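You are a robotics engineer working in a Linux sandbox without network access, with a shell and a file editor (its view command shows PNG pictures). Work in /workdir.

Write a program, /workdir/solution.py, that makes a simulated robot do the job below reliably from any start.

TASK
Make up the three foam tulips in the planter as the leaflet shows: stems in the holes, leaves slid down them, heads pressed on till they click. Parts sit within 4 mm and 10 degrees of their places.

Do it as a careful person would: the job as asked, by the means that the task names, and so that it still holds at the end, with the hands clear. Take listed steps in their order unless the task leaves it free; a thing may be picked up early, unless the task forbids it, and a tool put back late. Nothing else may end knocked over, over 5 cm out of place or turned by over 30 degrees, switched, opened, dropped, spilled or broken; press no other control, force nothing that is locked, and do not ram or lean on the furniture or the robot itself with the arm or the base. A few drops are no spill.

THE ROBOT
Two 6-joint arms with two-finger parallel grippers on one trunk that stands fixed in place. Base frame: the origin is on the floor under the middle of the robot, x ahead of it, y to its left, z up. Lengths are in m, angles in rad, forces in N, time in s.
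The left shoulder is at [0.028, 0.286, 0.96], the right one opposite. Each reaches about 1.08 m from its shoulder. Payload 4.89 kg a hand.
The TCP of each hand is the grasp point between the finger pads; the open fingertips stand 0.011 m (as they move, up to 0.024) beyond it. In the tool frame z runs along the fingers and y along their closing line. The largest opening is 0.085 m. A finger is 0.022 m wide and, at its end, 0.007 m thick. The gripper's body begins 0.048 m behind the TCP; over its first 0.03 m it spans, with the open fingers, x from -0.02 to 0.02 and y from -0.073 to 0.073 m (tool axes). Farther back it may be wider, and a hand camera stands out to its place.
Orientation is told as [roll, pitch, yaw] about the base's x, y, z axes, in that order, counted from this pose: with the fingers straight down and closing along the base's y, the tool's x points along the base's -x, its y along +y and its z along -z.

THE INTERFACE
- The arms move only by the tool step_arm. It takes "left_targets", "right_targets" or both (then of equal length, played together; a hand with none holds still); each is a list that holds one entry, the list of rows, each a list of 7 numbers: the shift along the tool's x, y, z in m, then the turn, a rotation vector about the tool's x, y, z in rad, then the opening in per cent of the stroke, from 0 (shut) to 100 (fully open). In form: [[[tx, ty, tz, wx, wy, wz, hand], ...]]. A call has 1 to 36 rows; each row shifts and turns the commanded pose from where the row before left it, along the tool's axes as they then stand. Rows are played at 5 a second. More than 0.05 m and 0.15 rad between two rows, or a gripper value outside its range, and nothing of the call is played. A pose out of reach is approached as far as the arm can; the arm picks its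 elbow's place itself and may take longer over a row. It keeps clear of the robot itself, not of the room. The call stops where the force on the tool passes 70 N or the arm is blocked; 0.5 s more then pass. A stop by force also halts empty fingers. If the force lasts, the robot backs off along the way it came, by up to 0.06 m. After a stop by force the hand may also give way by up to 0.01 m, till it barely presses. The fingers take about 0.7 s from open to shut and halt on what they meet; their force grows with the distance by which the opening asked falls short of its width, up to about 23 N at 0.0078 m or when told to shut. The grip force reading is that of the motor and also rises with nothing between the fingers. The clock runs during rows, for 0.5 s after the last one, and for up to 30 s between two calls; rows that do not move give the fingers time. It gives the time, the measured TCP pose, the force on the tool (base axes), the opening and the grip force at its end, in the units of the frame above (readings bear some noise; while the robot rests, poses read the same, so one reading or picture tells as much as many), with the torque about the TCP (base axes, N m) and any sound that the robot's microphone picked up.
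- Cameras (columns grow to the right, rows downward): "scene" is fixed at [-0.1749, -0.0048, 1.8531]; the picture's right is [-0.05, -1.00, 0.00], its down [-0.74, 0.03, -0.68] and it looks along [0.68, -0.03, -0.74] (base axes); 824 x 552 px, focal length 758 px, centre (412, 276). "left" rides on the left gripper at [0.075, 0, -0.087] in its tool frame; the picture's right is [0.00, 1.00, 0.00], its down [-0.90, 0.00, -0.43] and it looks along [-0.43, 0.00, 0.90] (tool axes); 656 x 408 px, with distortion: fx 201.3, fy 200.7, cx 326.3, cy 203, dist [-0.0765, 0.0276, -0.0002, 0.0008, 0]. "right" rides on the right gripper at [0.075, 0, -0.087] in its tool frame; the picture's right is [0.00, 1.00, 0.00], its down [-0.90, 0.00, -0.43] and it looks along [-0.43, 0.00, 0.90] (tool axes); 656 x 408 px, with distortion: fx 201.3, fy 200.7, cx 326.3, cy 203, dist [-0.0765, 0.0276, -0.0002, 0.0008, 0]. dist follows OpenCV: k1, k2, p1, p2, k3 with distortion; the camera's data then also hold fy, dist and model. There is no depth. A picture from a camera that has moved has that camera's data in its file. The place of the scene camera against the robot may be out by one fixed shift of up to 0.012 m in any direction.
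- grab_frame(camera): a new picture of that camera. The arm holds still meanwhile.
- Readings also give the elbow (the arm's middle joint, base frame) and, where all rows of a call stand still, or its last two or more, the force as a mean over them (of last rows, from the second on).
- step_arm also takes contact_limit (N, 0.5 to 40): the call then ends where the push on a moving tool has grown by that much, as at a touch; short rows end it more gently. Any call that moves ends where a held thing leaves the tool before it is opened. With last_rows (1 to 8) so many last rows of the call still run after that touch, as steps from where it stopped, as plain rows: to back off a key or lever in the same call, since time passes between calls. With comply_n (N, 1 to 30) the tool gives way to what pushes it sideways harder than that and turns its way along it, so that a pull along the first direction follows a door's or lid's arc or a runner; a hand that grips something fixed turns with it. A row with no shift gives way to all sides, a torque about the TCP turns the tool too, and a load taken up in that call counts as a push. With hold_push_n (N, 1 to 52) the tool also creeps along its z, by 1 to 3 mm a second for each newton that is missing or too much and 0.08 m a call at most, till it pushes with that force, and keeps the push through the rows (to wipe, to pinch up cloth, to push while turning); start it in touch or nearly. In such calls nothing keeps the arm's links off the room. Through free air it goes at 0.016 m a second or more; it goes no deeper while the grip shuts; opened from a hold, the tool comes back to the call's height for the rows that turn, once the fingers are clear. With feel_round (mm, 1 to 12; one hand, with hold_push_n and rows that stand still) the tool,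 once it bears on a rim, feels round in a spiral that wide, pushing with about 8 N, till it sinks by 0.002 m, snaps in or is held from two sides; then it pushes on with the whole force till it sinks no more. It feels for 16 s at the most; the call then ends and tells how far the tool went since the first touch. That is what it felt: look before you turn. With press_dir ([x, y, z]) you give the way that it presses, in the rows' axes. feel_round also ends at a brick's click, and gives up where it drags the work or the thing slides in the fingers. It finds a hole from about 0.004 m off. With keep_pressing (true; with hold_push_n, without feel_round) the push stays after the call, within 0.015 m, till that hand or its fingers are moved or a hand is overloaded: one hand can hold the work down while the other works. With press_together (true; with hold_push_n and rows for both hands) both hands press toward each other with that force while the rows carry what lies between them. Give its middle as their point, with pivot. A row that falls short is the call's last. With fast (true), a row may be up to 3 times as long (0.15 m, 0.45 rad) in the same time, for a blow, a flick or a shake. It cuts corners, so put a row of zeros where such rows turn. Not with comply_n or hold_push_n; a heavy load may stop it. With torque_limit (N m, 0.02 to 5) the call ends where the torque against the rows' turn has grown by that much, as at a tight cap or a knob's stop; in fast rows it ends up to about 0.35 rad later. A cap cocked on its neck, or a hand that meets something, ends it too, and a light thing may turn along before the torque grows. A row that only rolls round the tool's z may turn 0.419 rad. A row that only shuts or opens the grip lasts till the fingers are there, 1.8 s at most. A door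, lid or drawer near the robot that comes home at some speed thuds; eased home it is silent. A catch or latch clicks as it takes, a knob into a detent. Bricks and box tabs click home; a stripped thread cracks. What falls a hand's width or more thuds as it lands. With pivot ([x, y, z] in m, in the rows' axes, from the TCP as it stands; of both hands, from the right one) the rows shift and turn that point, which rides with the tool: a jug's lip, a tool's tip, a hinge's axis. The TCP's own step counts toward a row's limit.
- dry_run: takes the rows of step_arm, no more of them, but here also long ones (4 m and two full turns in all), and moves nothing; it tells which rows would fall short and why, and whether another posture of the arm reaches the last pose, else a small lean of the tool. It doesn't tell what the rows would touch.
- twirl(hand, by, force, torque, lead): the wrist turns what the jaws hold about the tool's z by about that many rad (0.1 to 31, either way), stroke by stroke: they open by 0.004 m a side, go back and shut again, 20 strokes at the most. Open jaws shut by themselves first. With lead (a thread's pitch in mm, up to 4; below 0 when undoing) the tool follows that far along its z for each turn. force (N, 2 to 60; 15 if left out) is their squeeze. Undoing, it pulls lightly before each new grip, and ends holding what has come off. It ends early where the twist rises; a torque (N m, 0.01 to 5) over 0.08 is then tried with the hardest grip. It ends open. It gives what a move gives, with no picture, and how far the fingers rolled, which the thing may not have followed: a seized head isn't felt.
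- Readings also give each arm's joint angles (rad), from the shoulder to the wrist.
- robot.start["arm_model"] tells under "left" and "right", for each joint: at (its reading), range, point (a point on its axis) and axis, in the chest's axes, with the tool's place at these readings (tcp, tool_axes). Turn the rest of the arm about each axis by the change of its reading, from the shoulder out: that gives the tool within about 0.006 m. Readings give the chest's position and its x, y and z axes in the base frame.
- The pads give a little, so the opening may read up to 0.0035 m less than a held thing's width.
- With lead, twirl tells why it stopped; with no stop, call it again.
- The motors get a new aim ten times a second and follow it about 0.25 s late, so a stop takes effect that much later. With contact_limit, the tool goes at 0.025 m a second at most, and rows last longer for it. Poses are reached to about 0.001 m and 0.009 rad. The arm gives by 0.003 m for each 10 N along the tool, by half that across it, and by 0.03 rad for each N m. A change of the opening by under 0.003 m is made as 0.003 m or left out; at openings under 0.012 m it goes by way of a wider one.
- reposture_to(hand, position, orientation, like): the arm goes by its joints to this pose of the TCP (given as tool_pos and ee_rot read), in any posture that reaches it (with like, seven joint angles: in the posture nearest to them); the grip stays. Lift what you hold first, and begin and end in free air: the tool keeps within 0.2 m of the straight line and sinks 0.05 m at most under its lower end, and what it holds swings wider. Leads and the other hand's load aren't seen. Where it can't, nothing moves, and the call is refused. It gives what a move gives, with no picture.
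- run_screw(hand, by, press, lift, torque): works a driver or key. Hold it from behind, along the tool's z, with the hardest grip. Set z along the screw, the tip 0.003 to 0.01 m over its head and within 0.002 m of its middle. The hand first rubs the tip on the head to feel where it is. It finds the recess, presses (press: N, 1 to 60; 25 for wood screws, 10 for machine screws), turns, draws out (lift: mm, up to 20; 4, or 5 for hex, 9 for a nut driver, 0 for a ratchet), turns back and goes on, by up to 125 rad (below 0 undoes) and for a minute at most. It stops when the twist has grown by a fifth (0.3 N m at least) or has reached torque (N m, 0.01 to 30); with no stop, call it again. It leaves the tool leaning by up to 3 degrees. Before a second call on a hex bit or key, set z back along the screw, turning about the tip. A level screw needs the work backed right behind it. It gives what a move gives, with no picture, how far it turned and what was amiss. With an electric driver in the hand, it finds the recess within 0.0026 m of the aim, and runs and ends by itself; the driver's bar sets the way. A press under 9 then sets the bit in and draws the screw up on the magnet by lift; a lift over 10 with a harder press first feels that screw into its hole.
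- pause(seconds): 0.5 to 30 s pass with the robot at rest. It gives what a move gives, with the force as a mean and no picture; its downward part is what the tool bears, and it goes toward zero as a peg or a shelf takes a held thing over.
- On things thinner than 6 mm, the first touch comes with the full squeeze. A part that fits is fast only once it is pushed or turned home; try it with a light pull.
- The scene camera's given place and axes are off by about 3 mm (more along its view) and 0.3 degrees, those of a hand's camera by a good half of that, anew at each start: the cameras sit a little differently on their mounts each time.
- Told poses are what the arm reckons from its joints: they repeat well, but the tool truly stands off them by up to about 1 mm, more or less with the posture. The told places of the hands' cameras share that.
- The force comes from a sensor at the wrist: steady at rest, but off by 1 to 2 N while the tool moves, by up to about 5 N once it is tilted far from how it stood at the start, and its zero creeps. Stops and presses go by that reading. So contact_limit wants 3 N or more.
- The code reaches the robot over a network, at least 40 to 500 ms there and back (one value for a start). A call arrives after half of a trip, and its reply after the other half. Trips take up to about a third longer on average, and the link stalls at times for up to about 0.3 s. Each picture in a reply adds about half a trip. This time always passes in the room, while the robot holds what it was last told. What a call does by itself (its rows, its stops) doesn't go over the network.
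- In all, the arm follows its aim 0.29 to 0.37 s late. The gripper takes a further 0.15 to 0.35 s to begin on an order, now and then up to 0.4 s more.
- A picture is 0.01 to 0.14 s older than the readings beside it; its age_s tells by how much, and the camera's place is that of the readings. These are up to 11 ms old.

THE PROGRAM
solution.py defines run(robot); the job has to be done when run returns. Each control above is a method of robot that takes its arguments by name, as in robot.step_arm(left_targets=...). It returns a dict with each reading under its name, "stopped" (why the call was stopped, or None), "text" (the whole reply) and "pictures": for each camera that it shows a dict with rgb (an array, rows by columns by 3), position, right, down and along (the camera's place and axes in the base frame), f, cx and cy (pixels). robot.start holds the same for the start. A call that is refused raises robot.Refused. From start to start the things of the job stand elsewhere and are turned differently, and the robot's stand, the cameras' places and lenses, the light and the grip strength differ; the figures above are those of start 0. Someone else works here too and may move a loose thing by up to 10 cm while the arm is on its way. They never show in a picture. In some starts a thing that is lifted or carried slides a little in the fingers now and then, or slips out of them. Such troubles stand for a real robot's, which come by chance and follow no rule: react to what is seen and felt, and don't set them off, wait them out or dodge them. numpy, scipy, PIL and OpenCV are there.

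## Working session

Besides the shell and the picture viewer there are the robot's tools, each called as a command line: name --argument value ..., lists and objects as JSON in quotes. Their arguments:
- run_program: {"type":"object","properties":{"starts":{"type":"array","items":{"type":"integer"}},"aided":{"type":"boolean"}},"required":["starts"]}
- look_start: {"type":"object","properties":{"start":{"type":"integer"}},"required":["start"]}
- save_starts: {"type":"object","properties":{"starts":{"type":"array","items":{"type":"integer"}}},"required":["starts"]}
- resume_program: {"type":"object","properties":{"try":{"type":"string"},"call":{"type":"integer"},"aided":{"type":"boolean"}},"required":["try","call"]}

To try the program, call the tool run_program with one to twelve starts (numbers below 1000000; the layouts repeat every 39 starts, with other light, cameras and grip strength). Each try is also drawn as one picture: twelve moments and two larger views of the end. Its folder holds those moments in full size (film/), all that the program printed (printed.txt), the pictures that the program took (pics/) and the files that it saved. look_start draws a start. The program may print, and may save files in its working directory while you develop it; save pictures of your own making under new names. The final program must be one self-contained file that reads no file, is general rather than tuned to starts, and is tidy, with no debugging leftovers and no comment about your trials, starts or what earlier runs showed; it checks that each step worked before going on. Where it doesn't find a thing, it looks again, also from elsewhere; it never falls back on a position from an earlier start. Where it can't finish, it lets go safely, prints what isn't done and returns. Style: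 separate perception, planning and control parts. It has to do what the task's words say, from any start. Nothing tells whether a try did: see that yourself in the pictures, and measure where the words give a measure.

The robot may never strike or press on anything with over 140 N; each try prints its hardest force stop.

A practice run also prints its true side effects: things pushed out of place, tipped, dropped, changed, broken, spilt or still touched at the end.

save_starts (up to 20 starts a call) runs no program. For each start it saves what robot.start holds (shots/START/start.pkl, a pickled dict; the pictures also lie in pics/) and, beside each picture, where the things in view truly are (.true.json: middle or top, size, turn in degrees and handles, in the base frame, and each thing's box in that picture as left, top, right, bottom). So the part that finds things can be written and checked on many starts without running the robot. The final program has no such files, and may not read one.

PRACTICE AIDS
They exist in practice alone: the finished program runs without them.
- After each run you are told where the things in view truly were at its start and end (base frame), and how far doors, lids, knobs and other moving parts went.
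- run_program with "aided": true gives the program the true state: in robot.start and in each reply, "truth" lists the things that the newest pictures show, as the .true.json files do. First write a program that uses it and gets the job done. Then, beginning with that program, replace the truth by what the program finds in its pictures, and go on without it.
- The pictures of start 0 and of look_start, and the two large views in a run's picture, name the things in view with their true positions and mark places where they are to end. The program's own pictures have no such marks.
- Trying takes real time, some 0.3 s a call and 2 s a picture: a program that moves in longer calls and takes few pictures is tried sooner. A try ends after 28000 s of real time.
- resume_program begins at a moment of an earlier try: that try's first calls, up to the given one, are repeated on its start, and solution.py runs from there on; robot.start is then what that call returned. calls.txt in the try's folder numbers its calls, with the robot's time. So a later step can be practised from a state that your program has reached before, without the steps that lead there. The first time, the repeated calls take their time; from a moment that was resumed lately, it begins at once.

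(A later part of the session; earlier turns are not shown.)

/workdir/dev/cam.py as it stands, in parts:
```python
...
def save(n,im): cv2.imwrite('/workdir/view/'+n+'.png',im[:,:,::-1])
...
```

View /tmp/s258.png

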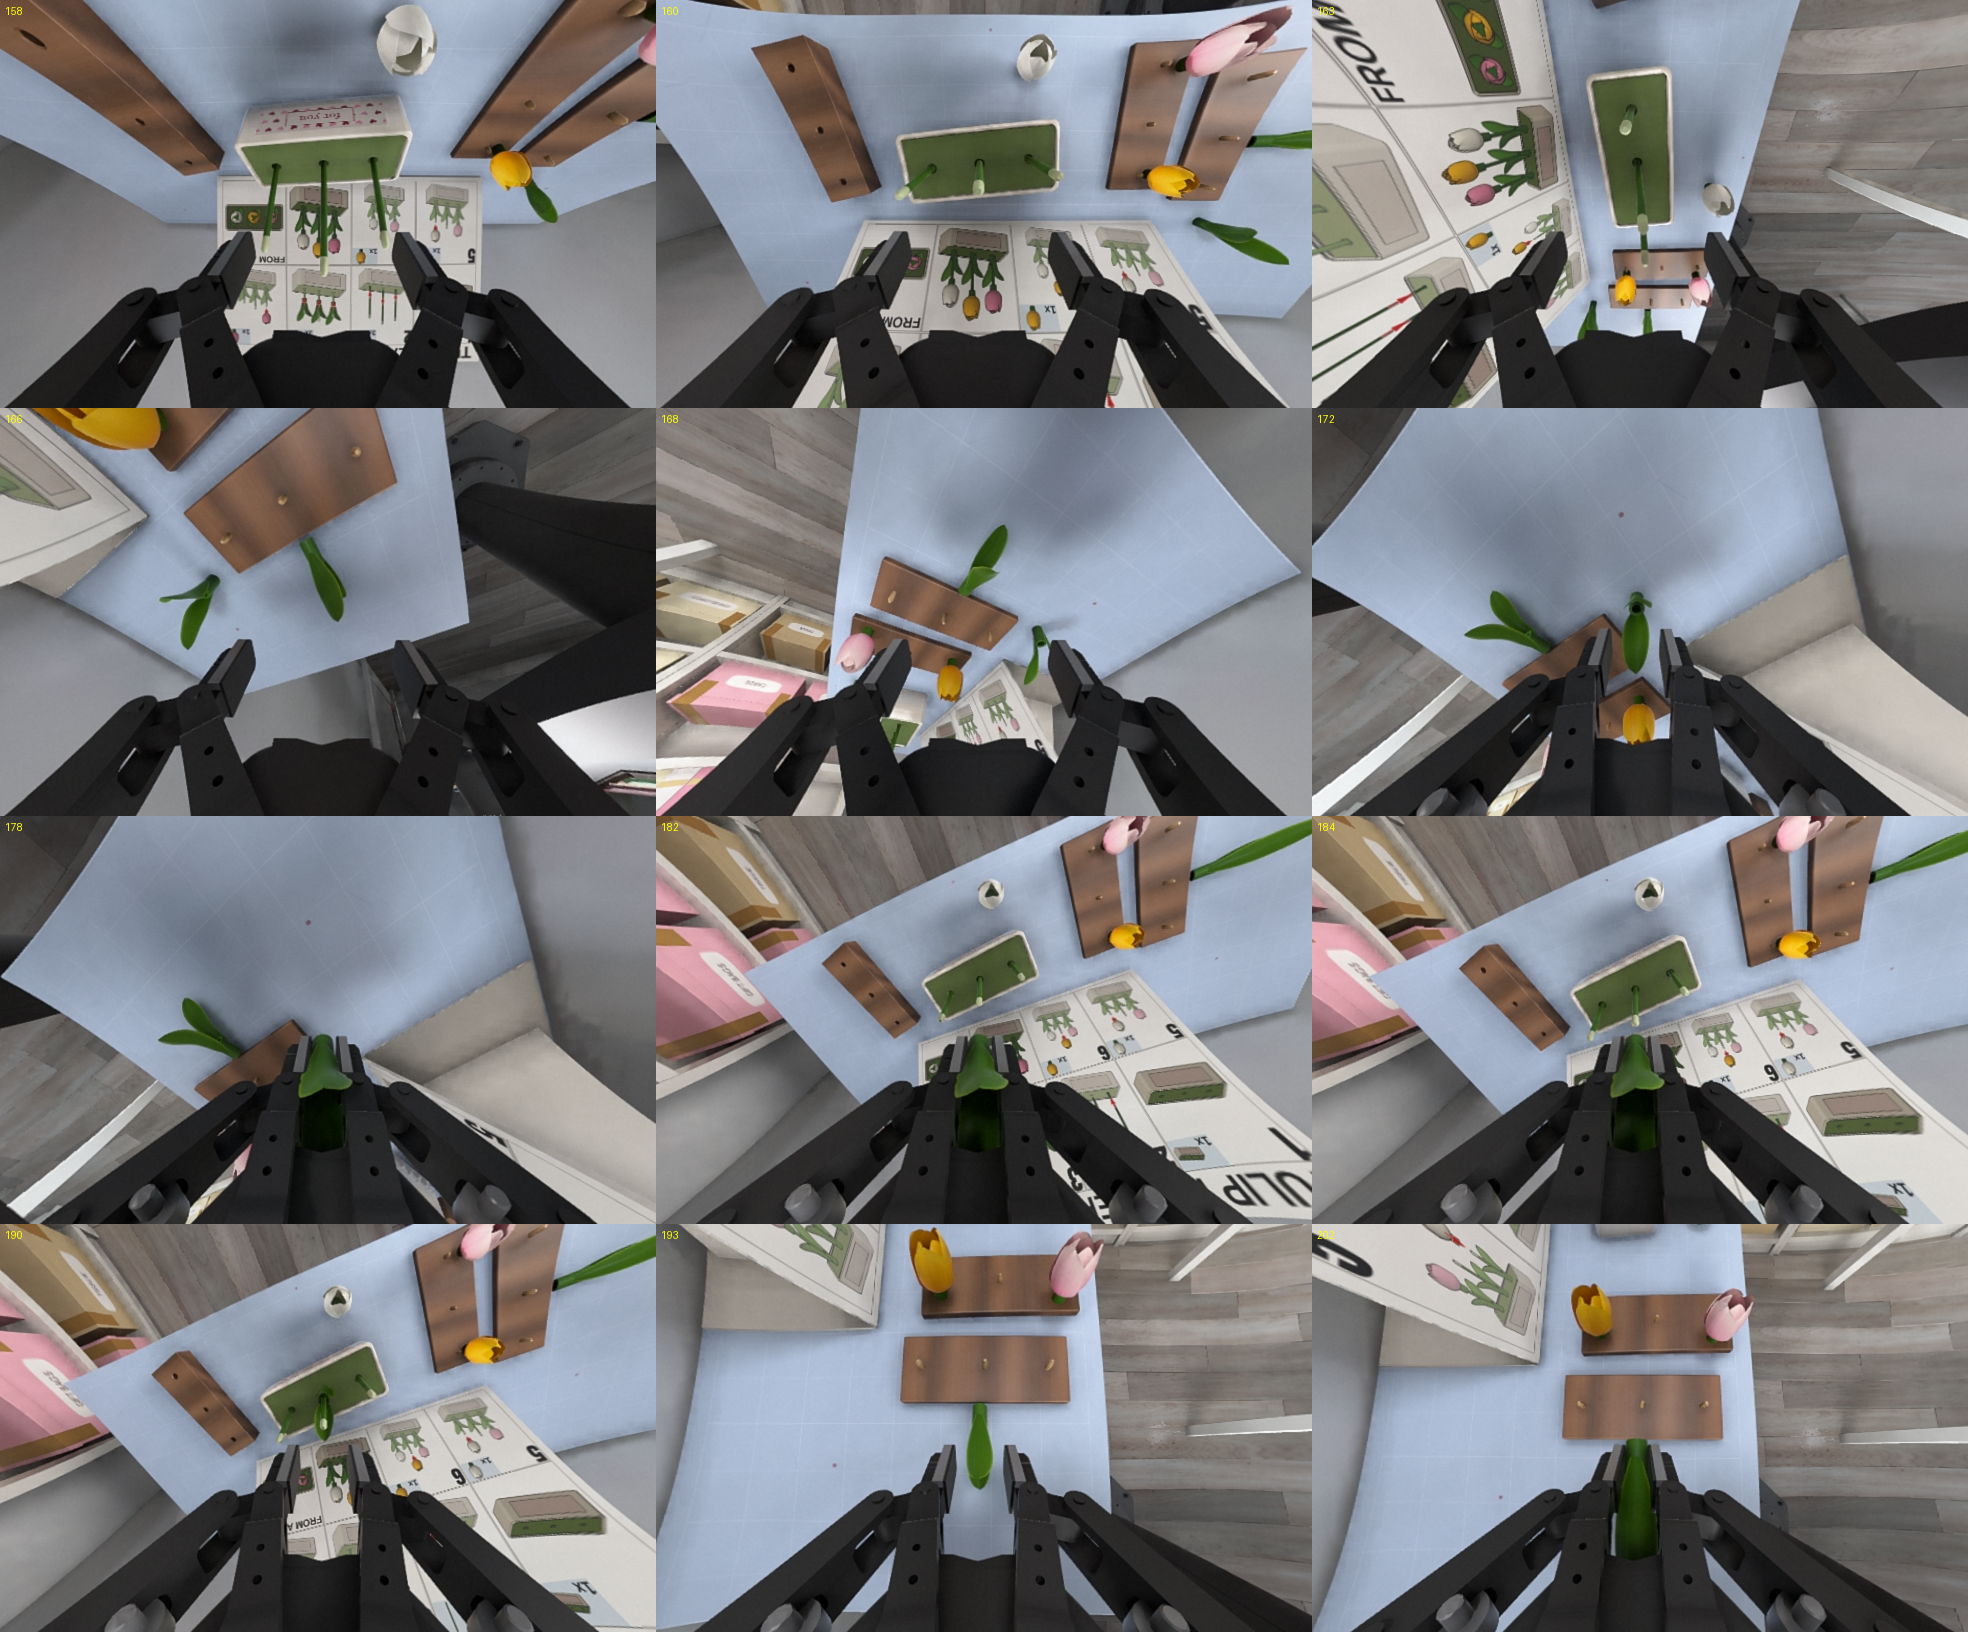

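```bash
cd /workdir; python3 - <<'E'
from PIL import Image, ImageDraw
ids=[206,208,214,219,221,223,225,227,230]
W,H=656,408
S=Image.new('RGB',(W*3,H*3))
for k,i in enumerate(ids):
    im=Image.open(f'runs/046_start258/pics/{i:03d}_right.png').convert('RGB')
    ImageDraw.Draw(im).text((5,5),str(i),fill=(255,255,0))
    S.paste(im,((k%3)*W,(k//3)*H))
S.save('/tmp/s258.png')
E
sed -n 400,480p src/6_job.py
```

```text
        arm, load = self.arm, self.arm.load
        socket, _ = self.bench.socket(load.name, hole)

        def over(height):
            return socket @ rise(height) @ spin(turn) @ inv(load.place)

        def reached():
            return (origin(socket) - origin(arm.held.place))[2]

        self.travel(over(HOVER + 35 * MM))
        high = self.look()
        socket, _ = self.find_socket([high], hole)
        for attempt, aside in enumerate(np.array([0, 0, 1, -1, 0, 2, -2]) * (1.5 if load.name in HEADS else 2.5) * MM):
            arm.feel(over(HOVER), 6, 5 * MM)
            low = self.look()
            if not load.sure:
                return False
            socket, seen = self.find_socket([high, low], hole)
            sight = origin(arm.held.place) - origin(low.place)
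            socket = pose(aside * sight * (1, 1, 0) / norm(sight[:2])) @ socket
            if not arm.feel(over(6 * MM), step=4 * MM):
                arm.line_up(over(6 * MM), origin(load.place))
                arm.feel(over(-11 * MM))
            log('  ENTER', aside / MM, reached() / MM) #DEBUG
            if reached() > 7 * MM:
                if self.bring_home(hole, socket, turn):
                    return True
            elif load.name == 'stem' and attempt % 4 == 0:
                self.gauge(socket)
            elif reached() < (3 if load.name in HEADS else -3) * MM:
                load.lower(-reached())
            arm.feel(rise((HOVER + reached()).clip(5 * MM)) @ arm.tool, 15, 4 * MM)
            if not seen and load.name != 'stem':
                break
        return False

    def fit_load(self):
        """Brings the load to its place, or sets it down to be taken afresh."""
        arm, load, clicks = self.arm, self.arm.load, self.arm.clicks
        _, hole, turn = self.planner.placing(load)
        if hole is not None and load.sure:
            self.pending = (load.name, hole)
            try:
                entered = self.enter(hole, turn)
            except Setback:
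                # A part that slips from the fingers as it enters is left where it is.
                foot = origin(inv(self.bench.socket(*self.pending)[0]) @ arm.tool @ load.place)
                entered = arm.squeeze < 1 and foot[2] < 0 and norm(foot[:2]) < 10 * MM
                if not entered:
                    raise
            if entered:
                if load.name in HEADS and arm.clicks == clicks:
                    self.presses[self.pending] = list(PRESSES)
                arm.release(load.release)
                if not self.confirm([self.look()]):
                    arm.retake(load)
                    raise Setback(f'the {load.name} part does not show in its place')
                return
            load.failures += 1
            if load.name == 'stem' and load.failures < 3:
                raise Setback('the stem did not go in')
        self.set_down()
        self.survey()

    def fetch(self, name):
        """Picks up a part of this kind, or makes it easier to pick up."""
        parts = [part for part in self.bench.loose if part.name == name]
        if not parts:
            raise Setback(f'no {name} part is to be seen')
        cost, grasp = min(map(self.planner.plan, parts), key=first)
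        if cost < CRAMPED + 2 * self.idle or not self.make_room(parts, cost - 3):
            if np.isfinite(cost):
                self.pick(grasp)
                return
            self.use(self.planner.other)
        self.survey()

    # --- Finishing -------------------------------------------------------------------------------

    def inspect(self):
        """Measures the parts in the planter from above."""
```

View /tmp/s258.png

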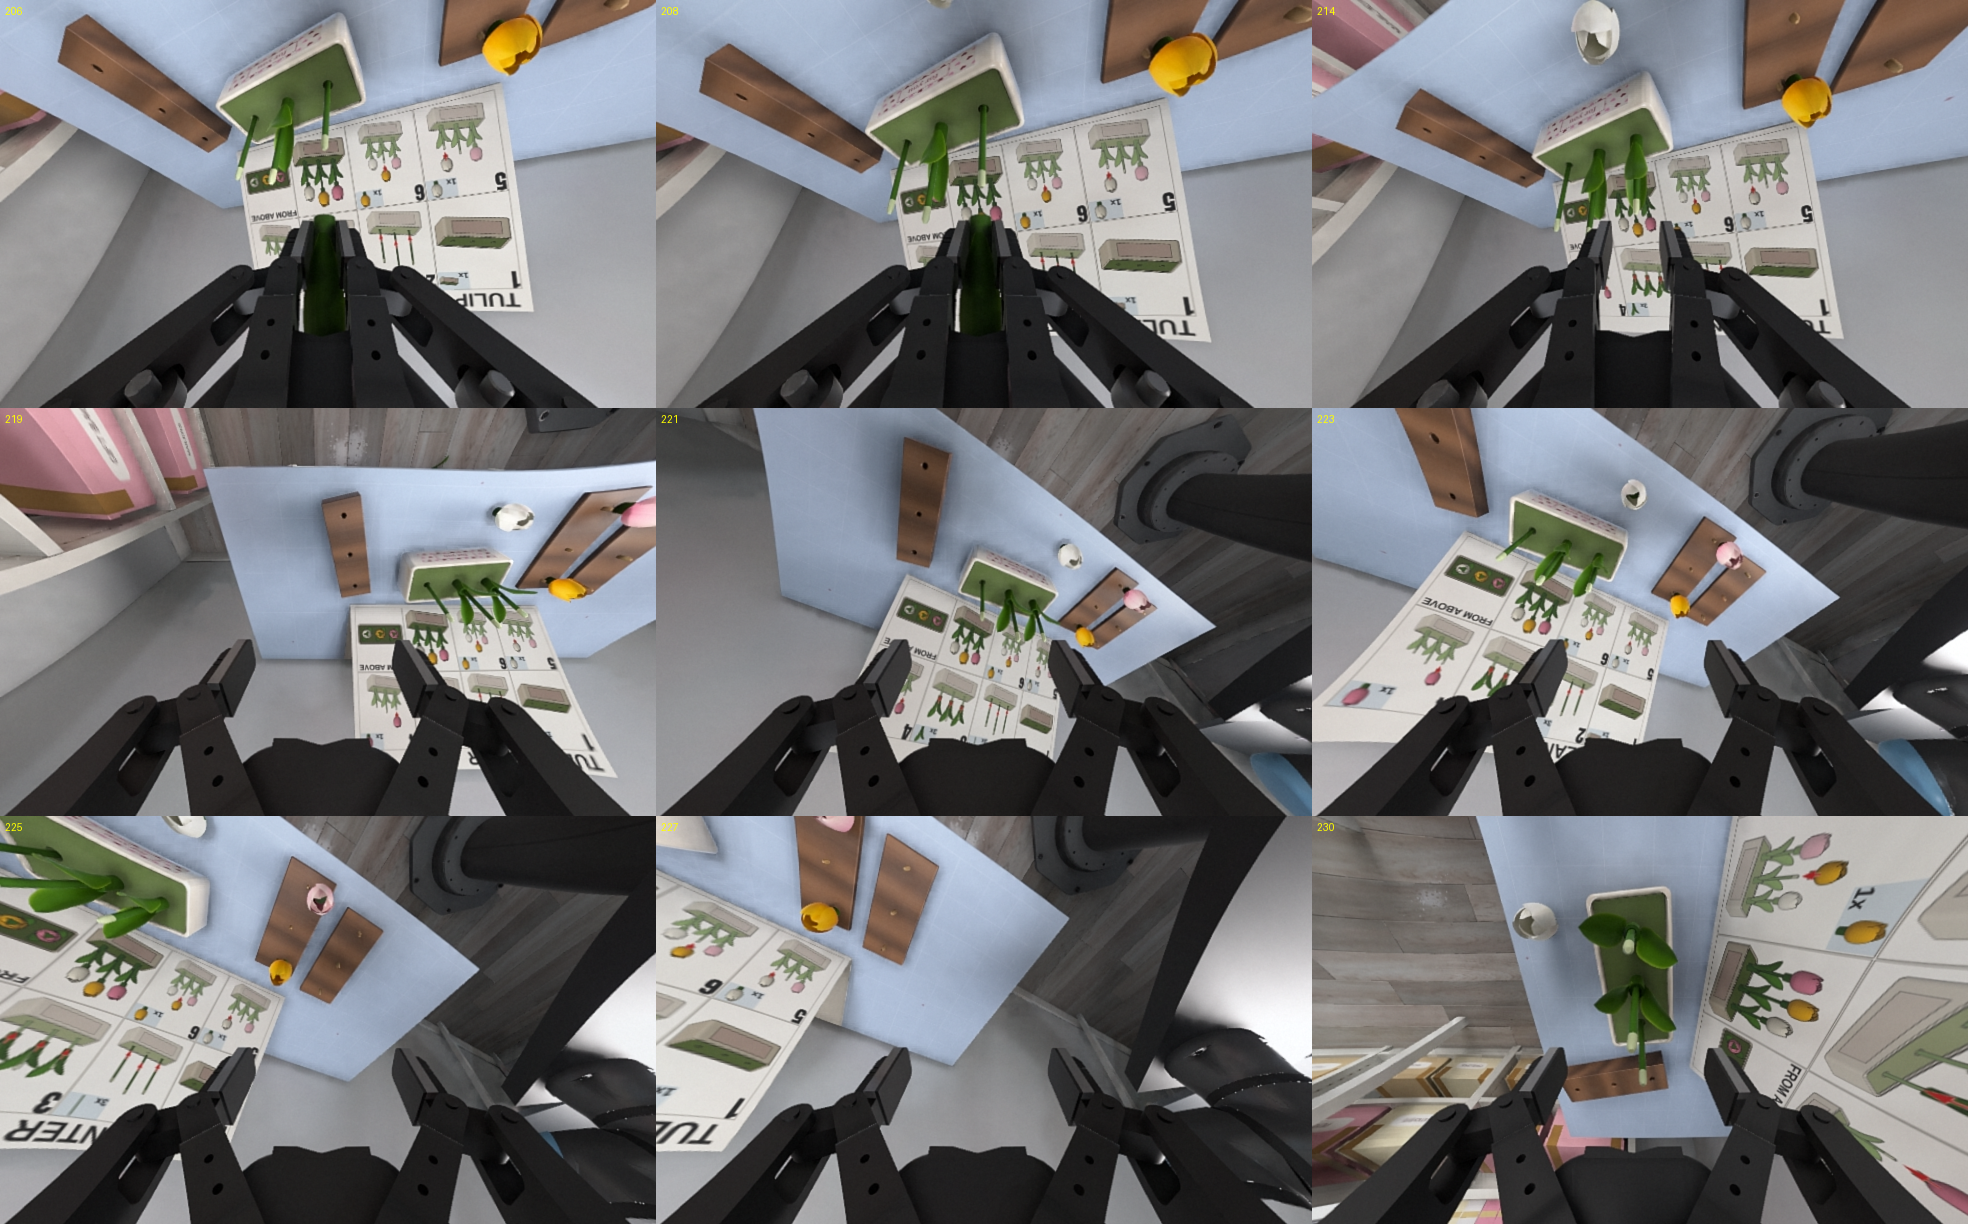

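```bash
cd /workdir; python3 - <<'E'
from PIL import Image, ImageDraw
ids=[115,124,128,130,138,145,147,149,151]
W,H=656,408
S=Image.new('RGB',(W*3,H*3))
for k,i in enumerate(ids):
    im=Image.open(f'runs/046_start258/pics/{i:03d}_right.png').convert('RGB')
    ImageDraw.Draw(im).text((5,5),str(i),fill=(255,255,0))
    S.paste(im,((k%3)*W,(k//3)*H))
S.save('/tmp/s258.png')
E
awk '$2>190 && $2<300' runs/046_start258/calls.txt | tr '\n' ';'; echo; cat runs/046_start258/pics/138_right.json; grep -n "def release" -A32 src/5_control.py;  grep -n "def retake" -A25 src/5_control.py; grep -n "def bring_home" -A50 src/6_job.py; grep -n "def confirm" -A32 src/6_job.py
```

```text
84 190.4 s step_arm;85 191.9 s step_arm;86 193.7 s step_arm;87 193.8 s grab_frame;88 196.2 s step_arm;89 200.6 s step_arm;90 200.7 s grab_frame;91 202.0 s step_arm;92 205.8 s step_arm;93 206.9 s step_arm;94 208.1 s step_arm;95 210.4 s step_arm;96 213.4 s step_arm;97 215.1 s step_arm;98 215.2 s grab_frame;99 223.7 s step_arm;100 226.9 s step_arm;101 227.0 s grab_frame;102 229.7 s step_arm;103 229.8 s grab_frame;104 231.7 s step_arm;105 232.8 s step_arm;106 235.4 s step_arm;107 239.0 s step_arm;108 240.5 s step_arm;109 242.3 s step_arm;110 242.4 s grab_frame;111 244.5 s step_arm;112 245.8 s step_arm;113 248.4 s step_arm;114 250.4 s step_arm;115 253.7 s step_arm;116 253.8 s grab_frame;117 256.6 s step_arm;118 256.7 s grab_frame;119 259.6 s step_arm;120 259.7 s grab_frame;121 262.8 s step_arm;122 262.9 s grab_frame;123 265.8 s step_arm;124 265.9 s grab_frame;125 271.1 s step_arm;126 271.2 s grab_frame;127 276.8 s step_arm;128 276.9 s grab_frame;129 280.4 s step_arm;130 280.5 s grab_frame;131 285.9 s step_arm;132 286.0 s grab_frame;
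{"position": [0.7281, -0.2086, 1.0364], "right": [-0.3631, 0.9304, 0.0517], "down": [0.8007, 0.2832, 0.5279], "along": [0.4764, 0.2331, -0.8478], "f": 201.3, "cx": 326.3, "cy": 203.0, "fy": 200.7, "dist": [-0.0765, 0.0276, -0.0002, 0.0008, 0], "model": "radial", "age_s": 0.036}103:    def release(self, opening):
104-        """Lets go and draws the fingers back."""
105-        self.load = None
106-        self.grip(opening)
107-        self.move(self.tool @ rise(-60 * MM))
108-
109-    def retake(self, load):
110-        """Shuts the fingers, and holds a load again if it has clung to one of them."""
111-        self.grip(squeeze_for(load.name, load.width))
112-        if self.hold():
113-            self.load, load.failures = load, load.failures + 1
114-
115-    def take_picture(self):
116-        return self.robot.grab_frame(camera=self.side)['pictures'][self.side]
117-
118-    def view(self, picture, *loads):
119-        return View(picture, self.camera, [Thing('hand', gripper(self.gap), self.tool), *loads])
120-
121-
109:    def retake(self, load):
110-        """Shuts the fingers, and holds a load again if it has clung to one of them."""
111-        self.grip(squeeze_for(load.name, load.width))
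112-        if self.hold():
113-            self.load, load.failures = load, load.failures + 1
114-
115-    def take_picture(self):
116-        return self.robot.grab_frame(camera=self.side)['pictures'][self.side]
117-
118-    def view(self, picture, *loads):
119-        return View(picture, self.camera, [Thing('hand', gripper(self.gap), self.tool), *loads])
120-
121-
379:    def bring_home(self, hole, socket, turn):
380-        """Takes a load that has entered its socket the rest of the way. Returns whether it got there.
381-
382-        A stem has to meet the hole's floor, and a head the stem's tip. A leaf slides home by itself.
383-        """
384-        arm, load = self.arm, self.arm.load
385-        _, depth = self.bench.socket(load.name, hole)
386-        if load.name != 'stem':
387-            socket = at(origin(self.bench.seat('stem', hole) @ rise(STEM_LENGTH)), socket)
388-        home = socket @ rise(-depth) @ spin(turn) @ inv(load.place)
389-        if load.name == 'stem':
390-            arm.feel(rise(6 * MM) @ home, 6, 4 * MM)
391-        borne = arm.feel(home if load.name == 'leaf' else rise(-9 * MM) @ home, 4, 1.5 * MM)
392-        reached = (origin(socket) - origin(arm.held.place))[2]
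393-        log('  HOME', reached / MM, borne) #DEBUG
394-        if load.name == 'stem':
395-            return borne and reached > 8 * MM
396-        return reached > 0.6 * depth and (load.name == 'leaf' or (borne and reached < depth + 2.5 * MM))
397-
398-    def enter(self, hole, turn):
399-        """Lines the load up over its socket and feels it in. Returns whether it went in."""
400-        arm, load = self.arm, self.arm.load
401-        socket, _ = self.bench.socket(load.name, hole)
402-
403-        def over(height):
404-            return socket @ rise(height) @ spin(turn) @ inv(load.place)
405-
406-        def reached():
407-            return (origin(socket) - origin(arm.held.place))[2]
408-
409-        self.travel(over(HOVER + 35 * MM))
410-        high = self.look()
411-        socket, _ = self.find_socket([high], hole)
412-        for attempt, aside in enumerate(np.array([0, 0, 1, -1, 0, 2, -2]) * (1.5 if load.name in HEADS else 2.5) * MM):
413-            arm.feel(over(HOVER), 6, 5 * MM)
414-            low = self.look()
415-            if not load.sure:
416-                return False
417-            socket, seen = self.find_socket([high, low], hole)
418-            sight = origin(arm.held.place) - origin(low.place)
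419-            socket = pose(aside * sight * (1, 1, 0) / norm(sight[:2])) @ socket
420-            if not arm.feel(over(6 * MM), step=4 * MM):
421-                arm.line_up(over(6 * MM), origin(load.place))
422-                arm.feel(over(-11 * MM))
423-            log('  ENTER', aside / MM, reached() / MM) #DEBUG
424-            if reached() > 7 * MM:
425-                if self.bring_home(hole, socket, turn):
426-                    return True
427-            elif load.name == 'stem' and attempt % 4 == 0:
428-                self.gauge(socket)
429-            elif reached() < (3 if load.name in HEADS else -3) * MM:
232:    def confirm(self, views):
233-        """Counts the pending step as done if its part shows in its place."""
234-        part = self.measure(views, self.pending)
235-        if part:
236-            self.bench.fitted[self.pending], self.pending = part, None
237-            self.trued = self.doubted = False
238-        return part is not None
239-
240-    # --- Picking up and setting down -------------------------------------------------------------
241-
242-    def come_to(self, part, tool, opening):
243-        """Stops the hand short of a tool pose at a loose part for a last look. Returns that pose, corrected."""
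244-        self.set_fingers(opening)
245-        self.travel(tool @ rise(-STANDOFF))
246-        view, others, former = self.look(), self.bench.things([part]), part.place
247-        part.place, quality = fit_loose(view, part, others)
248-        share = presence(view, part, others)
249-        log('  refit', quality, share, part) #DEBUG
250-        if quality < 0.35 or (share is not None and share < 0.2):
251-            raise Setback(f'the {part.name} part is no longer where it was')
252-        tool = part.place @ inv(former) @ tool
253-        self.arm.move(tool @ rise(-STANDOFF))
254-        return tool
255-
256-    def pick(self, grasp):
257-        arm, bench, part = self.arm, self.bench, grasp.part
258-        log('PICK', part, grasp.cost, 'slant', tilt(grasp.load.place @ DOWN) / DEG, 'w', grasp.width / MM) #DEBUG
259-        bench.misses.append(grasp.tool)     # It counts as a miss till the part is in the fingers.
260-        tool = self.come_to(part, grasp.tool, opening_for(grasp.width))
261-        if arm.feel(tool, 5, 5 * MM) and norm(origin(arm.tool) - origin(tool)) > 3 * MM:
262-            arm.move(tool @ rise(-STANDOFF))
263-            raise Setback(f'something is in the way of the {part.name} part')
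264-        arm.line_up(tool)
```

View /tmp/s258.png

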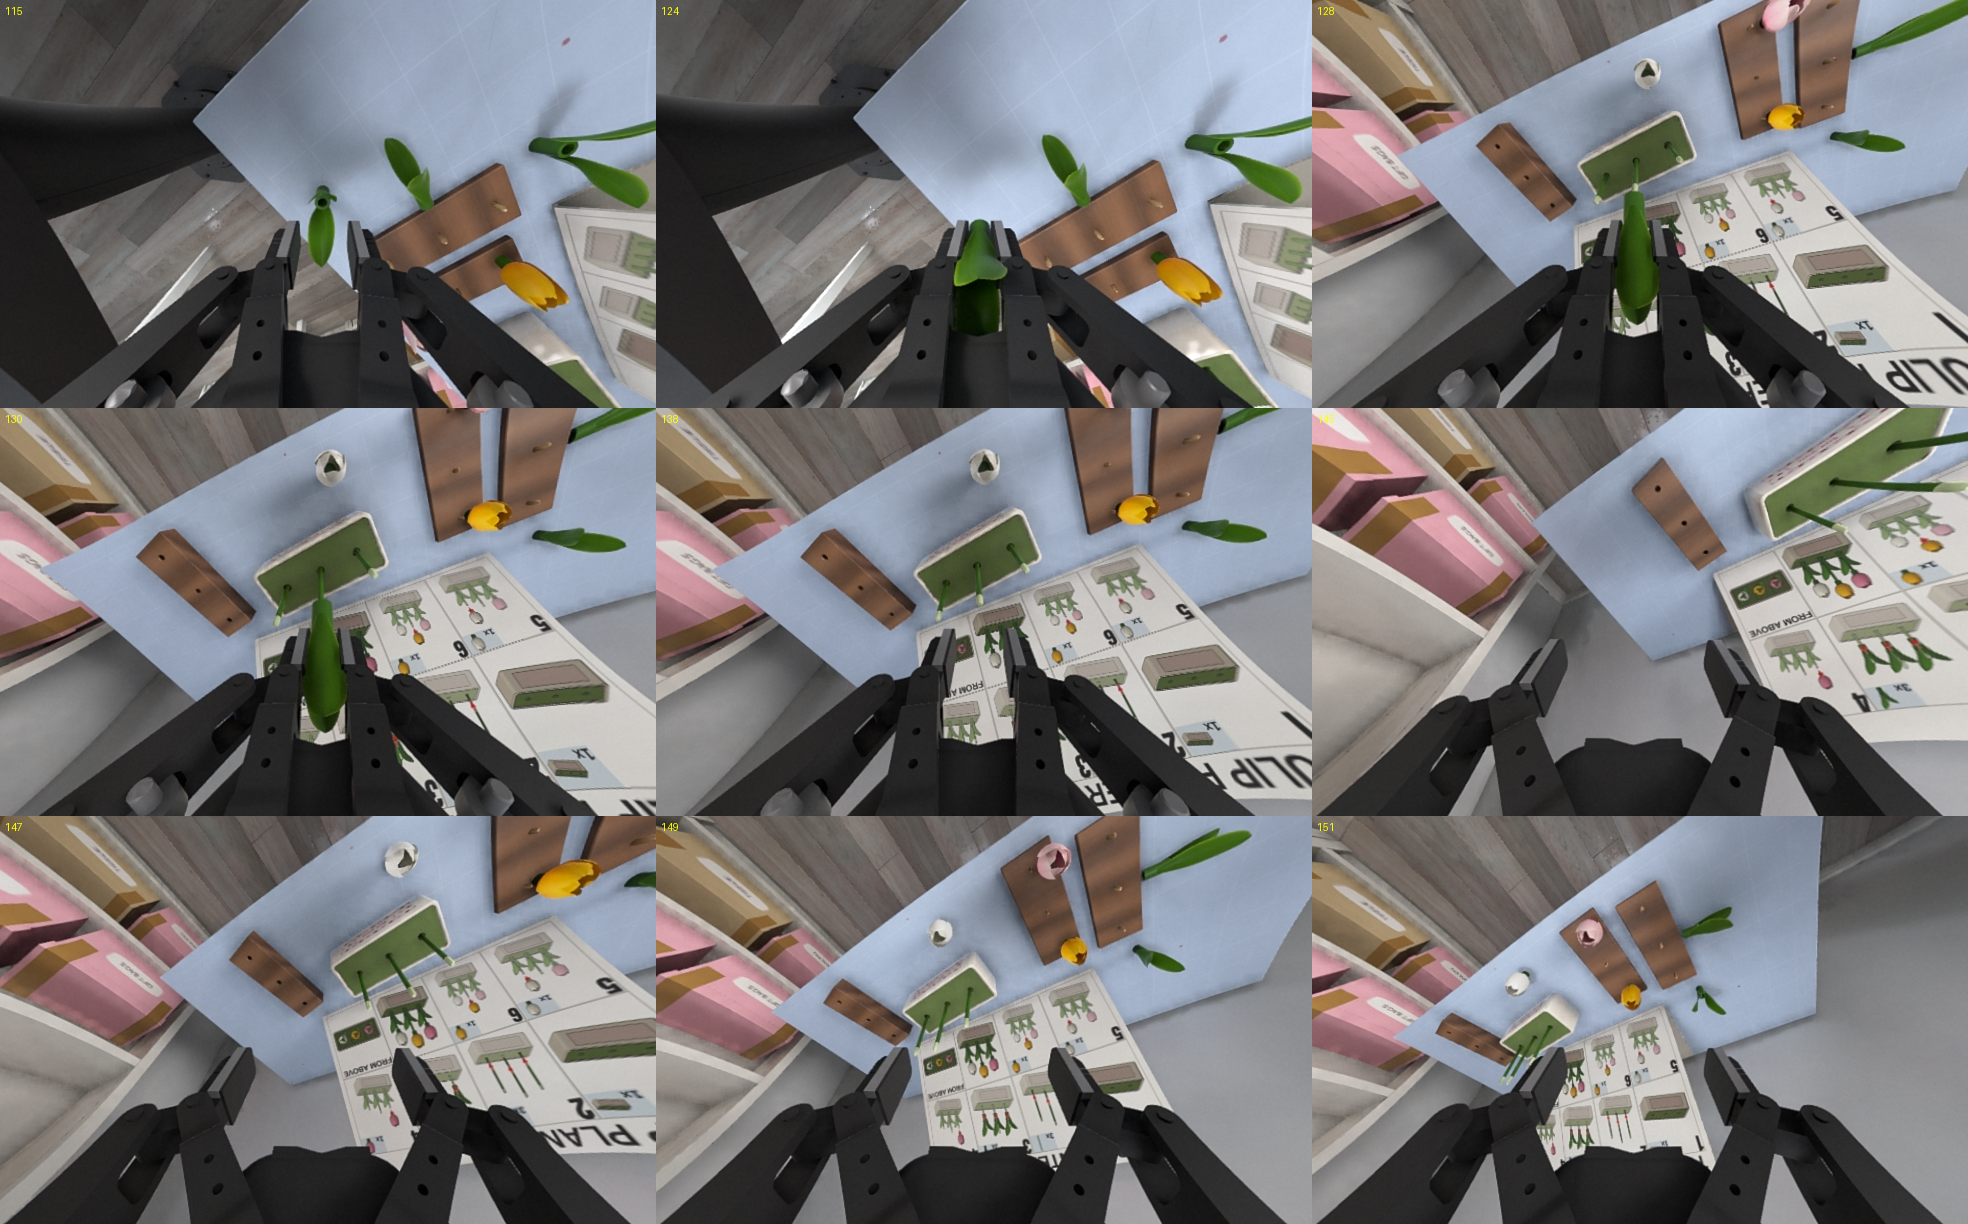

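```bash
cd /workdir; cat dev/build.sh; grep -n "def look" -A45 src/6_job.py | head -120; grep -n "def fit_held" -A75 src/3_perception.py; grep -n "class Load" -A60 src/*.py | head -120; grep -n "def find_socket" -A32 src/6_job.py
```

```text
#!/bin/bash
# build.sh final | build.sh [slide drop moved]
cd /workdir
if [ "$1" = final ]; then cat src/[0-9]_*.py | grep -v '#DEBUG' > solution.py
else cat src/[0-9]_*.py dev/shim.py | sed "s/^FAULTS = .*/FAULTS = dict(slide=${1:-0}, drop=${2:-0}, moved=${3:-0})/" > solution.py; fi
python -c "import ast;ast.parse(open('solution.py').read())" && wc -l solution.py
64:    def look(self):
65-        """A view from the working hand, whose load is checked in it."""
66-        arm, picture = self.arm, self.arm.take_picture()
67-        if arm.load is None:
68-            return arm.view(picture)
69-        self.track(arm.view(picture))
70-        return arm.view(picture, arm.held)
71-
72:    def look_at(self, target, distance, toward, facing=None):
73-        """A list with one view of the target, or with none if the hand cannot get there."""
74-        for goal in self.planner.viewpoints(target, distance, toward, facing):
75-            legs = self.planner.route(goal)
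76-            if legs:
77-                self.arm.follow(legs)
78-                return [self.look()]
79-        return []
80-
81:    def look_at_planter(self, directions, height=0, distance=0.21):
82-        middle = hole_pose(self.bench.planter.place, 1) @ rise(height)
83-        return [view for toward in directions
84-                for view in self.look_at(origin(middle), distance, middle[:3, :3] @ toward)]
85-
86-    # --- Finding things --------------------------------------------------------------------------
87-
88-    def find_bench(self):
89-        """Finds the planter, the table and the leaflet, raising the hands for new pictures if need be."""
90-        pictures = self.robot.start['pictures']
91-        for _ in range(4):
92-            views = [View(pictures['scene'], self.scene)] + [arm.view(pictures[arm.side]) for arm in self.arms]
93-            planter, score = find_planter(views, (0.6, 0), 1.0)
94-            if score > 0.45:
95-                break
96-            for arm in self.arms:
97-                arm.move(pose([-0.03, 0.08 if arm.side == 'left' else -0.08, 0.06]) @ arm.tool)
98-            pictures = {name: self.robot.grab_frame(camera=name)['pictures'][name] for name in pictures}
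99-        else:
100-            raise Setback('the planter is not to be seen')
101-        learn_cast(views, origin(planter), 0.2)
102-        table = find_table(views, planter)
103-        if planter[:3, 1] @ table[:3, 1] < 0:
104-            planter = planter @ spin(np.pi)
105-        self.bench = Bench(table, find_leaflet(views, table), planter)
106-        log('bench', score, self.bench.planter, self.bench.leaflet) #DEBUG
107-        middle = origin(planter) + 0.1 * table[:3, 0]
108-        self.use(min(self.arms, key=lambda arm: norm(arm.model.points[0] - middle)))
109-
110-    def scan(self):
111-        """Views all along the table, each time from another side."""
112-        table, slant = self.bench.table.place, (0, 0.35, -0.35)[self.scans % 3]
113-        self.scans += 1
114-        return [view for along in (0.33, 0.155, -0.02, -0.195, -0.37)
115-                for view in self.look_at(origin(table @ pose([along + slant / 10, -0.05, 0])), 0.39,
116-                                         table[:3, :3] @ (slant, 0.35, -1), heading(table) + np.pi / 2)]
117-
118-    def locate_planter(self, views):
119-        """Finds the planter anew if it is not where it was, and measures it. Returns close views of it."""
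120-        bench = self.bench
121-        planter, quality = fit_planter(views, bench.planter.place, bench.fitted.values())
122-        if quality < 0.5:
123-            planter, _ = find_planter(views, origin(bench.planter.place), 0.3, [bench.leaflet])
124-            if planter[:3, 0] @ bench.planter.place[:3, 0] < 0:
125-                planter = planter @ spin(np.pi)
126-            bench.move_planter(planter)
593:def fit_held(view, part, gap, ways):
594-    """The pose of a part in the fingers, and the share of its outline found.
595-
596-    One picture says little of how far away the part is, so that is kept unless it fits better
597-    shifted along one of the directions `ways`. How far a stem has slid does not show and has to be felt.
598-    """
599-    shape, tool = part.shape, view.own[0].place
600-    if part.name == 'stem':
601-        pivot = part.place @ rise((inv(part.place) @ tool)[2, 3])
602-        freedom = [0.4 * MM, 1.2 * MM, 0.1 * MM, 1.2 * DEG, 1.5 * DEG, 1e-5]
603-        return fit(shape, part.place, [view], freedom, pivot, reach=8)
604-    if part.name in HEADS:
605-        shape = squashed(shape, tool[:3, 1] @ part.place[:3, :3], gap + 0.5 * MM)
606-    turn, doubt = (4 * DEG, 0.055) if part.name == 'leaf' else (1 * DEG, 0.1)
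607-    freedom, fits = [2 * MM, 2 * MM, 0.1 * MM, turn, turn, turn], []
608-    for slide in [0 * Z] + [length * MM * way for way in ways for length in range(-9, 28, 3) if length]:
609-        start = pose(slide) @ part.place
610-        sight = Rotation.align_vectors([origin(start) - origin(view.place)], [Z])[0].as_rotvec()
611-        place, quality = fit(shape, start, [view], freedom, pose(origin(start), sight), reach=8)
612-        fits.append((quality - norm(origin(place) - origin(start)) / (18 * MM) - doubt * slide.any(), place, quality))
613-    return max(fits, key=first)[1:]
614-
615-
616-def fit_planted(views, part, mouth, others):
617-    """The pose of a part in the planter: a stem leans a little in its hole, and a leaf turns and slides on it."""
618-    if part.name == 'leaf':
619-        pivot, freedom = mouth, [0.7 * MM, 0.7 * MM, 2 * MM, 1 * DEG, 1 * DEG, 10 * DEG]
620-        starts = part.place @ spin(np.array([0, -12, 12, -25, 25, -40, 40, -55, 55, -72, 72, 90]) * DEG)
621-    else:
622-        pivot, freedom = mouth @ rise(-18 * MM), [0.5 * MM, 0.5 * MM, 0.4 * MM, 2 * DEG, 2 * DEG, 1e-5]
623-        leans = pose(turn=2.5 * DEG * np.array([0 * X, X, -X, Y, -Y]))
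624-        starts = [part.place, *pivot @ leans @ rise((inv(pivot) @ part.place)[2, 3])]
625-    best = None, -1
626-    for start in starts:
627-        if best[1] < 0.78:
628-            place, quality = fit(part.shape, start, views, freedom, pivot, others, reach=8)
629-            if quality > best[1] + (0 if part.name == 'leaf' else 0.08):
630-                best = place, quality
631-    return best
632-
633-
src/4_planning.py:52:class Load(Thing):
src/4_planning.py-53-    """A part in the fingers. Its poses, and where down was at the last look, are counted in the tool frame."""
src/4_planning.py-54-    width: float
src/4_planning.py-55-    down: np.ndarray
src/4_planning.py-56-    expected: np.ndarray    # where to look for it next
src/4_planning.py-57-    sure: bool = True
src/4_planning.py-58-    felt: bool = False      # whether its height is known by touch
src/4_planning.py-59-    failures: int = 0
src/4_planning.py-60-
src/4_planning.py-61-    def lower(self, by):
src/4_planning.py-62-        """Takes into account that its foot has been felt to be so much lower than was thought."""
src/4_planning.py-63-        self.place = self.expected = (self.expected if self.name == 'stem' else self.place) @ rise(-by)
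src/4_planning.py-64-        self.felt = True
src/4_planning.py-65-
src/4_planning.py-66-    @property
src/4_planning.py-67-    def release(self):
src/4_planning.py-68-        """The opening that lets it go. A leaf held high up or across its blades would catch on a finger."""
src/4_planning.py-69-        tips = inv(self.place) @ rise(fingertip(self.width))
src/4_planning.py-70-        catches = self.name == 'leaf' and (tips[2, 3] > 19 * MM or abs(tips[0, 1]) > 0.5 or self.failures)
src/4_planning.py-71-        return max(opening_for(self.width), 70 * MM if catches else 0)
src/4_planning.py-72-
src/4_planning.py-73-
src/4_planning.py-74-class Bench:
src/4_planning.py-75-    """Where everything is believed to be."""
src/4_planning.py-76-
src/4_planning.py-77-    def __init__(self, table, leaflet, planter):
src/4_planning.py-78-        self.table = Thing('table', TABLE, table)
src/4_planning.py-79-        self.leaflet = Thing('leaflet', LEAFLET, leaflet)
src/4_planning.py-80-        self.planter = Thing('planter', PLANTER, planter)
src/4_planning.py-81-        self.holders, self.loose = [], []
src/4_planning.py-82-        self.fitted = {}
src/4_planning.py-83-        self.misses = []    # the tool poses of grasps that have failed
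src/4_planning.py-84-        self.surveyed = False
src/4_planning.py-85-
src/4_planning.py-86-    def things(self, but=()):
src/4_planning.py-87-        known = [self.leaflet, self.planter, *self.holders, *self.loose, *self.fitted.values()]
src/4_planning.py-88-        return [thing for thing in known if thing not in but]
src/4_planning.py-89-
src/4_planning.py-90-    def move_planter(self, place):
src/4_planning.py-91-        for part in self.fitted.values():
src/4_planning.py-92-            part.place = place @ inv(self.planter.place) @ part.place
src/4_planning.py-93-        self.planter.place = place
src/4_planning.py-94-
src/4_planning.py-95-    def centre_on_leaves(self):
src/4_planning.py-96-        """Trims the planter's position by its leaves, which mark the holes more exactly than the soil's outline."""
src/4_planning.py-97-        if not self.wanted('leaf'):
src/4_planning.py-98-            middle = np.mean([self.fitted['leaf', hole].middle for hole in range(3)], axis=0)
src/4_planning.py-99-            shift = (middle - origin(self.planter.place)).clip(-1.5 * MM, 1.5 * MM)
src/4_planning.py-100-            self.planter.place = pose([*shift[:2], 0]) @ self.planter.place
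src/4_planning.py-101-
src/4_planning.py-102-    def inside(self, points):
src/4_planning.py-103-        """How far points lie within the table's edge."""
src/4_planning.py-104-        return (np.array(TABLE_SIZE) / 2 - np.abs(apply(inv(self.table.place), points)[..., :2])).min(-1)
src/4_planning.py-105-
src/4_planning.py-106-    def on_table(self, points):
src/4_planning.py-107-        return self.inside(points) > 0
src/4_planning.py-108-
src/4_planning.py-109-    def room_at(self, points, but=()):
src/4_planning.py-110-        """About how far points lie from the nearest thing, or from the rim along the table's edge."""
src/4_planning.py-111-        gaps = [thing.shape.distance(apply(inv(thing.place), points)) for thing in self.things(but)]
src/4_planning.py-112-        return np.min([self.inside(points) - 15 * MM, *gaps], axis=0)
351:    def find_socket(self, views, hole):
352-        """Measures where the load is to enter. Returns that pose, and whether the socket itself was seen."""
353-        bench, name = self.bench, self.arm.load.name
354-        if tilt(self.arm.tool @ DOWN) < 35 * DEG:
355-            self.check_planter(views[-1:])
356-        mouth = hole_pose(bench.planter.place, hole)
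357-        if name == 'stem':
358-            spots = [find_hole(view, mouth, bench.fitted.values()) for view in views]
359-            spots = [spot for spot in spots if spot is not None]
360-            log('  hole', *[(spot - origin(mouth)) / MM for spot in spots]) #DEBUG
361-            return at(spots[-1] + 2 * MM * Z, mouth) if spots else mouth, bool(spots)
362-        stem = bench.fitted['stem', hole]
363-        place, quality = fit_planted(views, stem, mouth, bench.things([stem]))
364-        stem.place = place if quality > 0.25 else stem.place
365-        log('  stem', quality, stem) #DEBUG
366-        return bench.socket(name, hole)[0], quality > 0.25
367-
368-    def gauge(self, socket):
369-        """Learns how far a held stem has slid, by drawing it up and setting its foot on the soil beside the hole."""
370-        arm, load = self.arm, self.arm.load
371-        foot = at(origin(socket) - 10 * MM * self.bench.table.place[:3, 1], arm.held.place)
372-        tool = foot @ inv(load.place)
373-        arm.feel(rise(35 * MM + max(origin(tool)[2] - origin(arm.tool)[2], 0)) @ arm.tool, 15, 4 * MM)
374-        arm.feel(at([*origin(tool)[:2], origin(arm.tool)[2]], tool), 6, 4 * MM)
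375-        if arm.feel(rise(-8 * MM) @ tool, step=3 * MM):
376-            log('  GAUGE', (origin(arm.tool) - origin(tool)) / MM) #DEBUG
377-            load.lower(origin(arm.tool)[2] - origin(tool)[2])
378-
379-    def bring_home(self, hole, socket, turn):
380-        """Takes a load that has entered its socket the rest of the way. Returns whether it got there.
381-
382-        A stem has to meet the hole's floor, and a head the stem's tip. A leaf slides home by itself.
383-        """
```

```bash
cd /workdir; cat dev/slides.py | head -60; cat dev/mkheld.py | head -50; sed -n 256,300p src/6_job.py
```

```text
import sys; from rec import *
H={'stem':('tulip stem',.07),'leaf':('leaf sleeve',.0375),**{h:('head',.03) for h in HEADS}}
for d in sorted(glob.glob('/workdir/runs/'+sys.argv[1]+'_*')):
    R=Rec(os.path.basename(d)); last=None
    for i,p in enumerate(R.pics[:300]):
        if 'held' not in p: last=None; continue
        name=p['name']; key,h=H[name]; c=origin(p['tool']@p['prior']@rise(h))
        T=[t for t in p['truth'] if key in t['name']]
        if not T: continue
        t=min(T,key=lambda t:norm(np.subtract(t['centre'],c))); loc=apply(inv(p['tool']),np.array([t['centre']]))[0]
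        ref=origin(p['prior']@rise(h)) if last is None else last
        if norm(loc-ref)>.0045 and 'slide' not in p: print(os.path.basename(d),i,name,'first' if last is None else 'later','tool',(loc-ref)*1e3,'base',p['tool'][:3,:3]@(loc-ref)*1e3,'tilt',round(tilt(p['tool']@p['prior'])/DEG),t['tilt'],'slant',round(tilt(p['tool']@DOWN)/DEG),'gap',round(p['gap']*1e3,1))
        last=loc
from rec import *
H={'stem':('tulip stem',.07),'leaf':('leaf sleeve',.0375),**{h:('head',.03) for h in HEADS}}
out=[]
for d in sorted(glob.glob('/workdir/runs/01[1-9]_*')):
    R=Rec(os.path.basename(d))
    for i,p in enumerate(R.pics[:200]):
        if 'held' in p and p.get('truth'):
            name=p['name']; key,h=H[name]; P=p['held']; c=origin(P@rise(h))
            T=[t for t in p['truth'] if key in t['name']]
            if not T: continue
            t=min(T,key=lambda t:norm(np.subtract(t['centre'],c))); e=np.subtract(t['centre'],c)
            if norm(e)>.03 or (name=="stem" and "101" in d and i>23): continue
            if abs(tilt(P)/DEG-t['tilt'])>4: continue
            v=R.view(i); q={k:p[k] for k in p if k not in('rgb','truth','things')}; q.update(seat=v.camera.seat,cast=v.camera.cast,true=pose(e)@P,h=h,id=os.path.basename(d)+':%d'%i)
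            out.append(q)
pickle.dump(out,open('held.pkl','wb'))
import collections; print(collections.Counter((q['name'] if q['name'] not in HEADS else 'head',bool(is_lying(q['true']))) for q in out))
    def pick(self, grasp):
        arm, bench, part = self.arm, self.bench, grasp.part
        log('PICK', part, grasp.cost, 'slant', tilt(grasp.load.place @ DOWN) / DEG, 'w', grasp.width / MM) #DEBUG
        bench.misses.append(grasp.tool)     # It counts as a miss till the part is in the fingers.
        tool = self.come_to(part, grasp.tool, opening_for(grasp.width))
        if arm.feel(tool, 5, 5 * MM) and norm(origin(arm.tool) - origin(tool)) > 3 * MM:
            arm.move(tool @ rise(-STANDOFF))
            raise Setback(f'something is in the way of the {part.name} part')
        arm.line_up(tool)
        arm.grip(squeeze_for(part.name, grasp.width), gently=part.name != 'stem')
        if not arm.hold():
            arm.release(opening_for(grasp.width))
            raise Setback(f'the fingers missed the {part.name} part')
        bench.misses.pop()
        arm.load = Grasp(0, part, arm.tool, grasp.width).load
        # As they close, the fingers draw the part to their middle.
        arm.load.place[1, 3] = arm.load.expected[1, 3] = (inv(tool) @ part.place)[1, 3]
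        bench.loose.remove(part)
        arm.feel(rise(30 * MM) @ tool, 8, 3 * MM)
        arm.move(rise(75 * MM) @ tool)
        self.look()

    def track(self, view):
        """Measures how the load sits in the fingers. It may have slid down at any time since the last look."""
        arm, load = self.arm, self.arm.load
        expected = Thing(load.name, load.shape, arm.tool @ load.expected)
        if load.felt:
            sight = (origin(expected.place) - origin(view.place)) @ expected.place[:3, :2]
            ways = [sign * expected.place[:3, :2] @ sight / norm(sight) for sign in (1, -1)]
        else:
            former_down = arm.tool[:3, :3] @ load.down
            ways = [-Z, former_down][:1 + (former_down[2] > -0.94)]
        place, quality = fit_held(view, expected, arm.gap, ways)
        log_held(self, view, Thing(load.name, load.shape, place), quality, None) #DEBUG
        load.place, load.down = inv(arm.tool) @ place, -arm.tool[2, :3]
        load.sure = quality > (0.18 if load.name == 'stem' else 0.33)
        # A stem's foot is easily taken for a hole, and a head's outline varies with its petals,
        # so small changes in these are not let add up from look to look.
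        if load.name == 'leaf' or (load.name in HEADS and norm(origin(load.place - load.expected)) > 7 * MM):
            load.expected = load.place
        if not arm.hold():
            arm.load = None
            raise Setback(f'the {load.name} part is not in the hand')

    def set_down(self):
```

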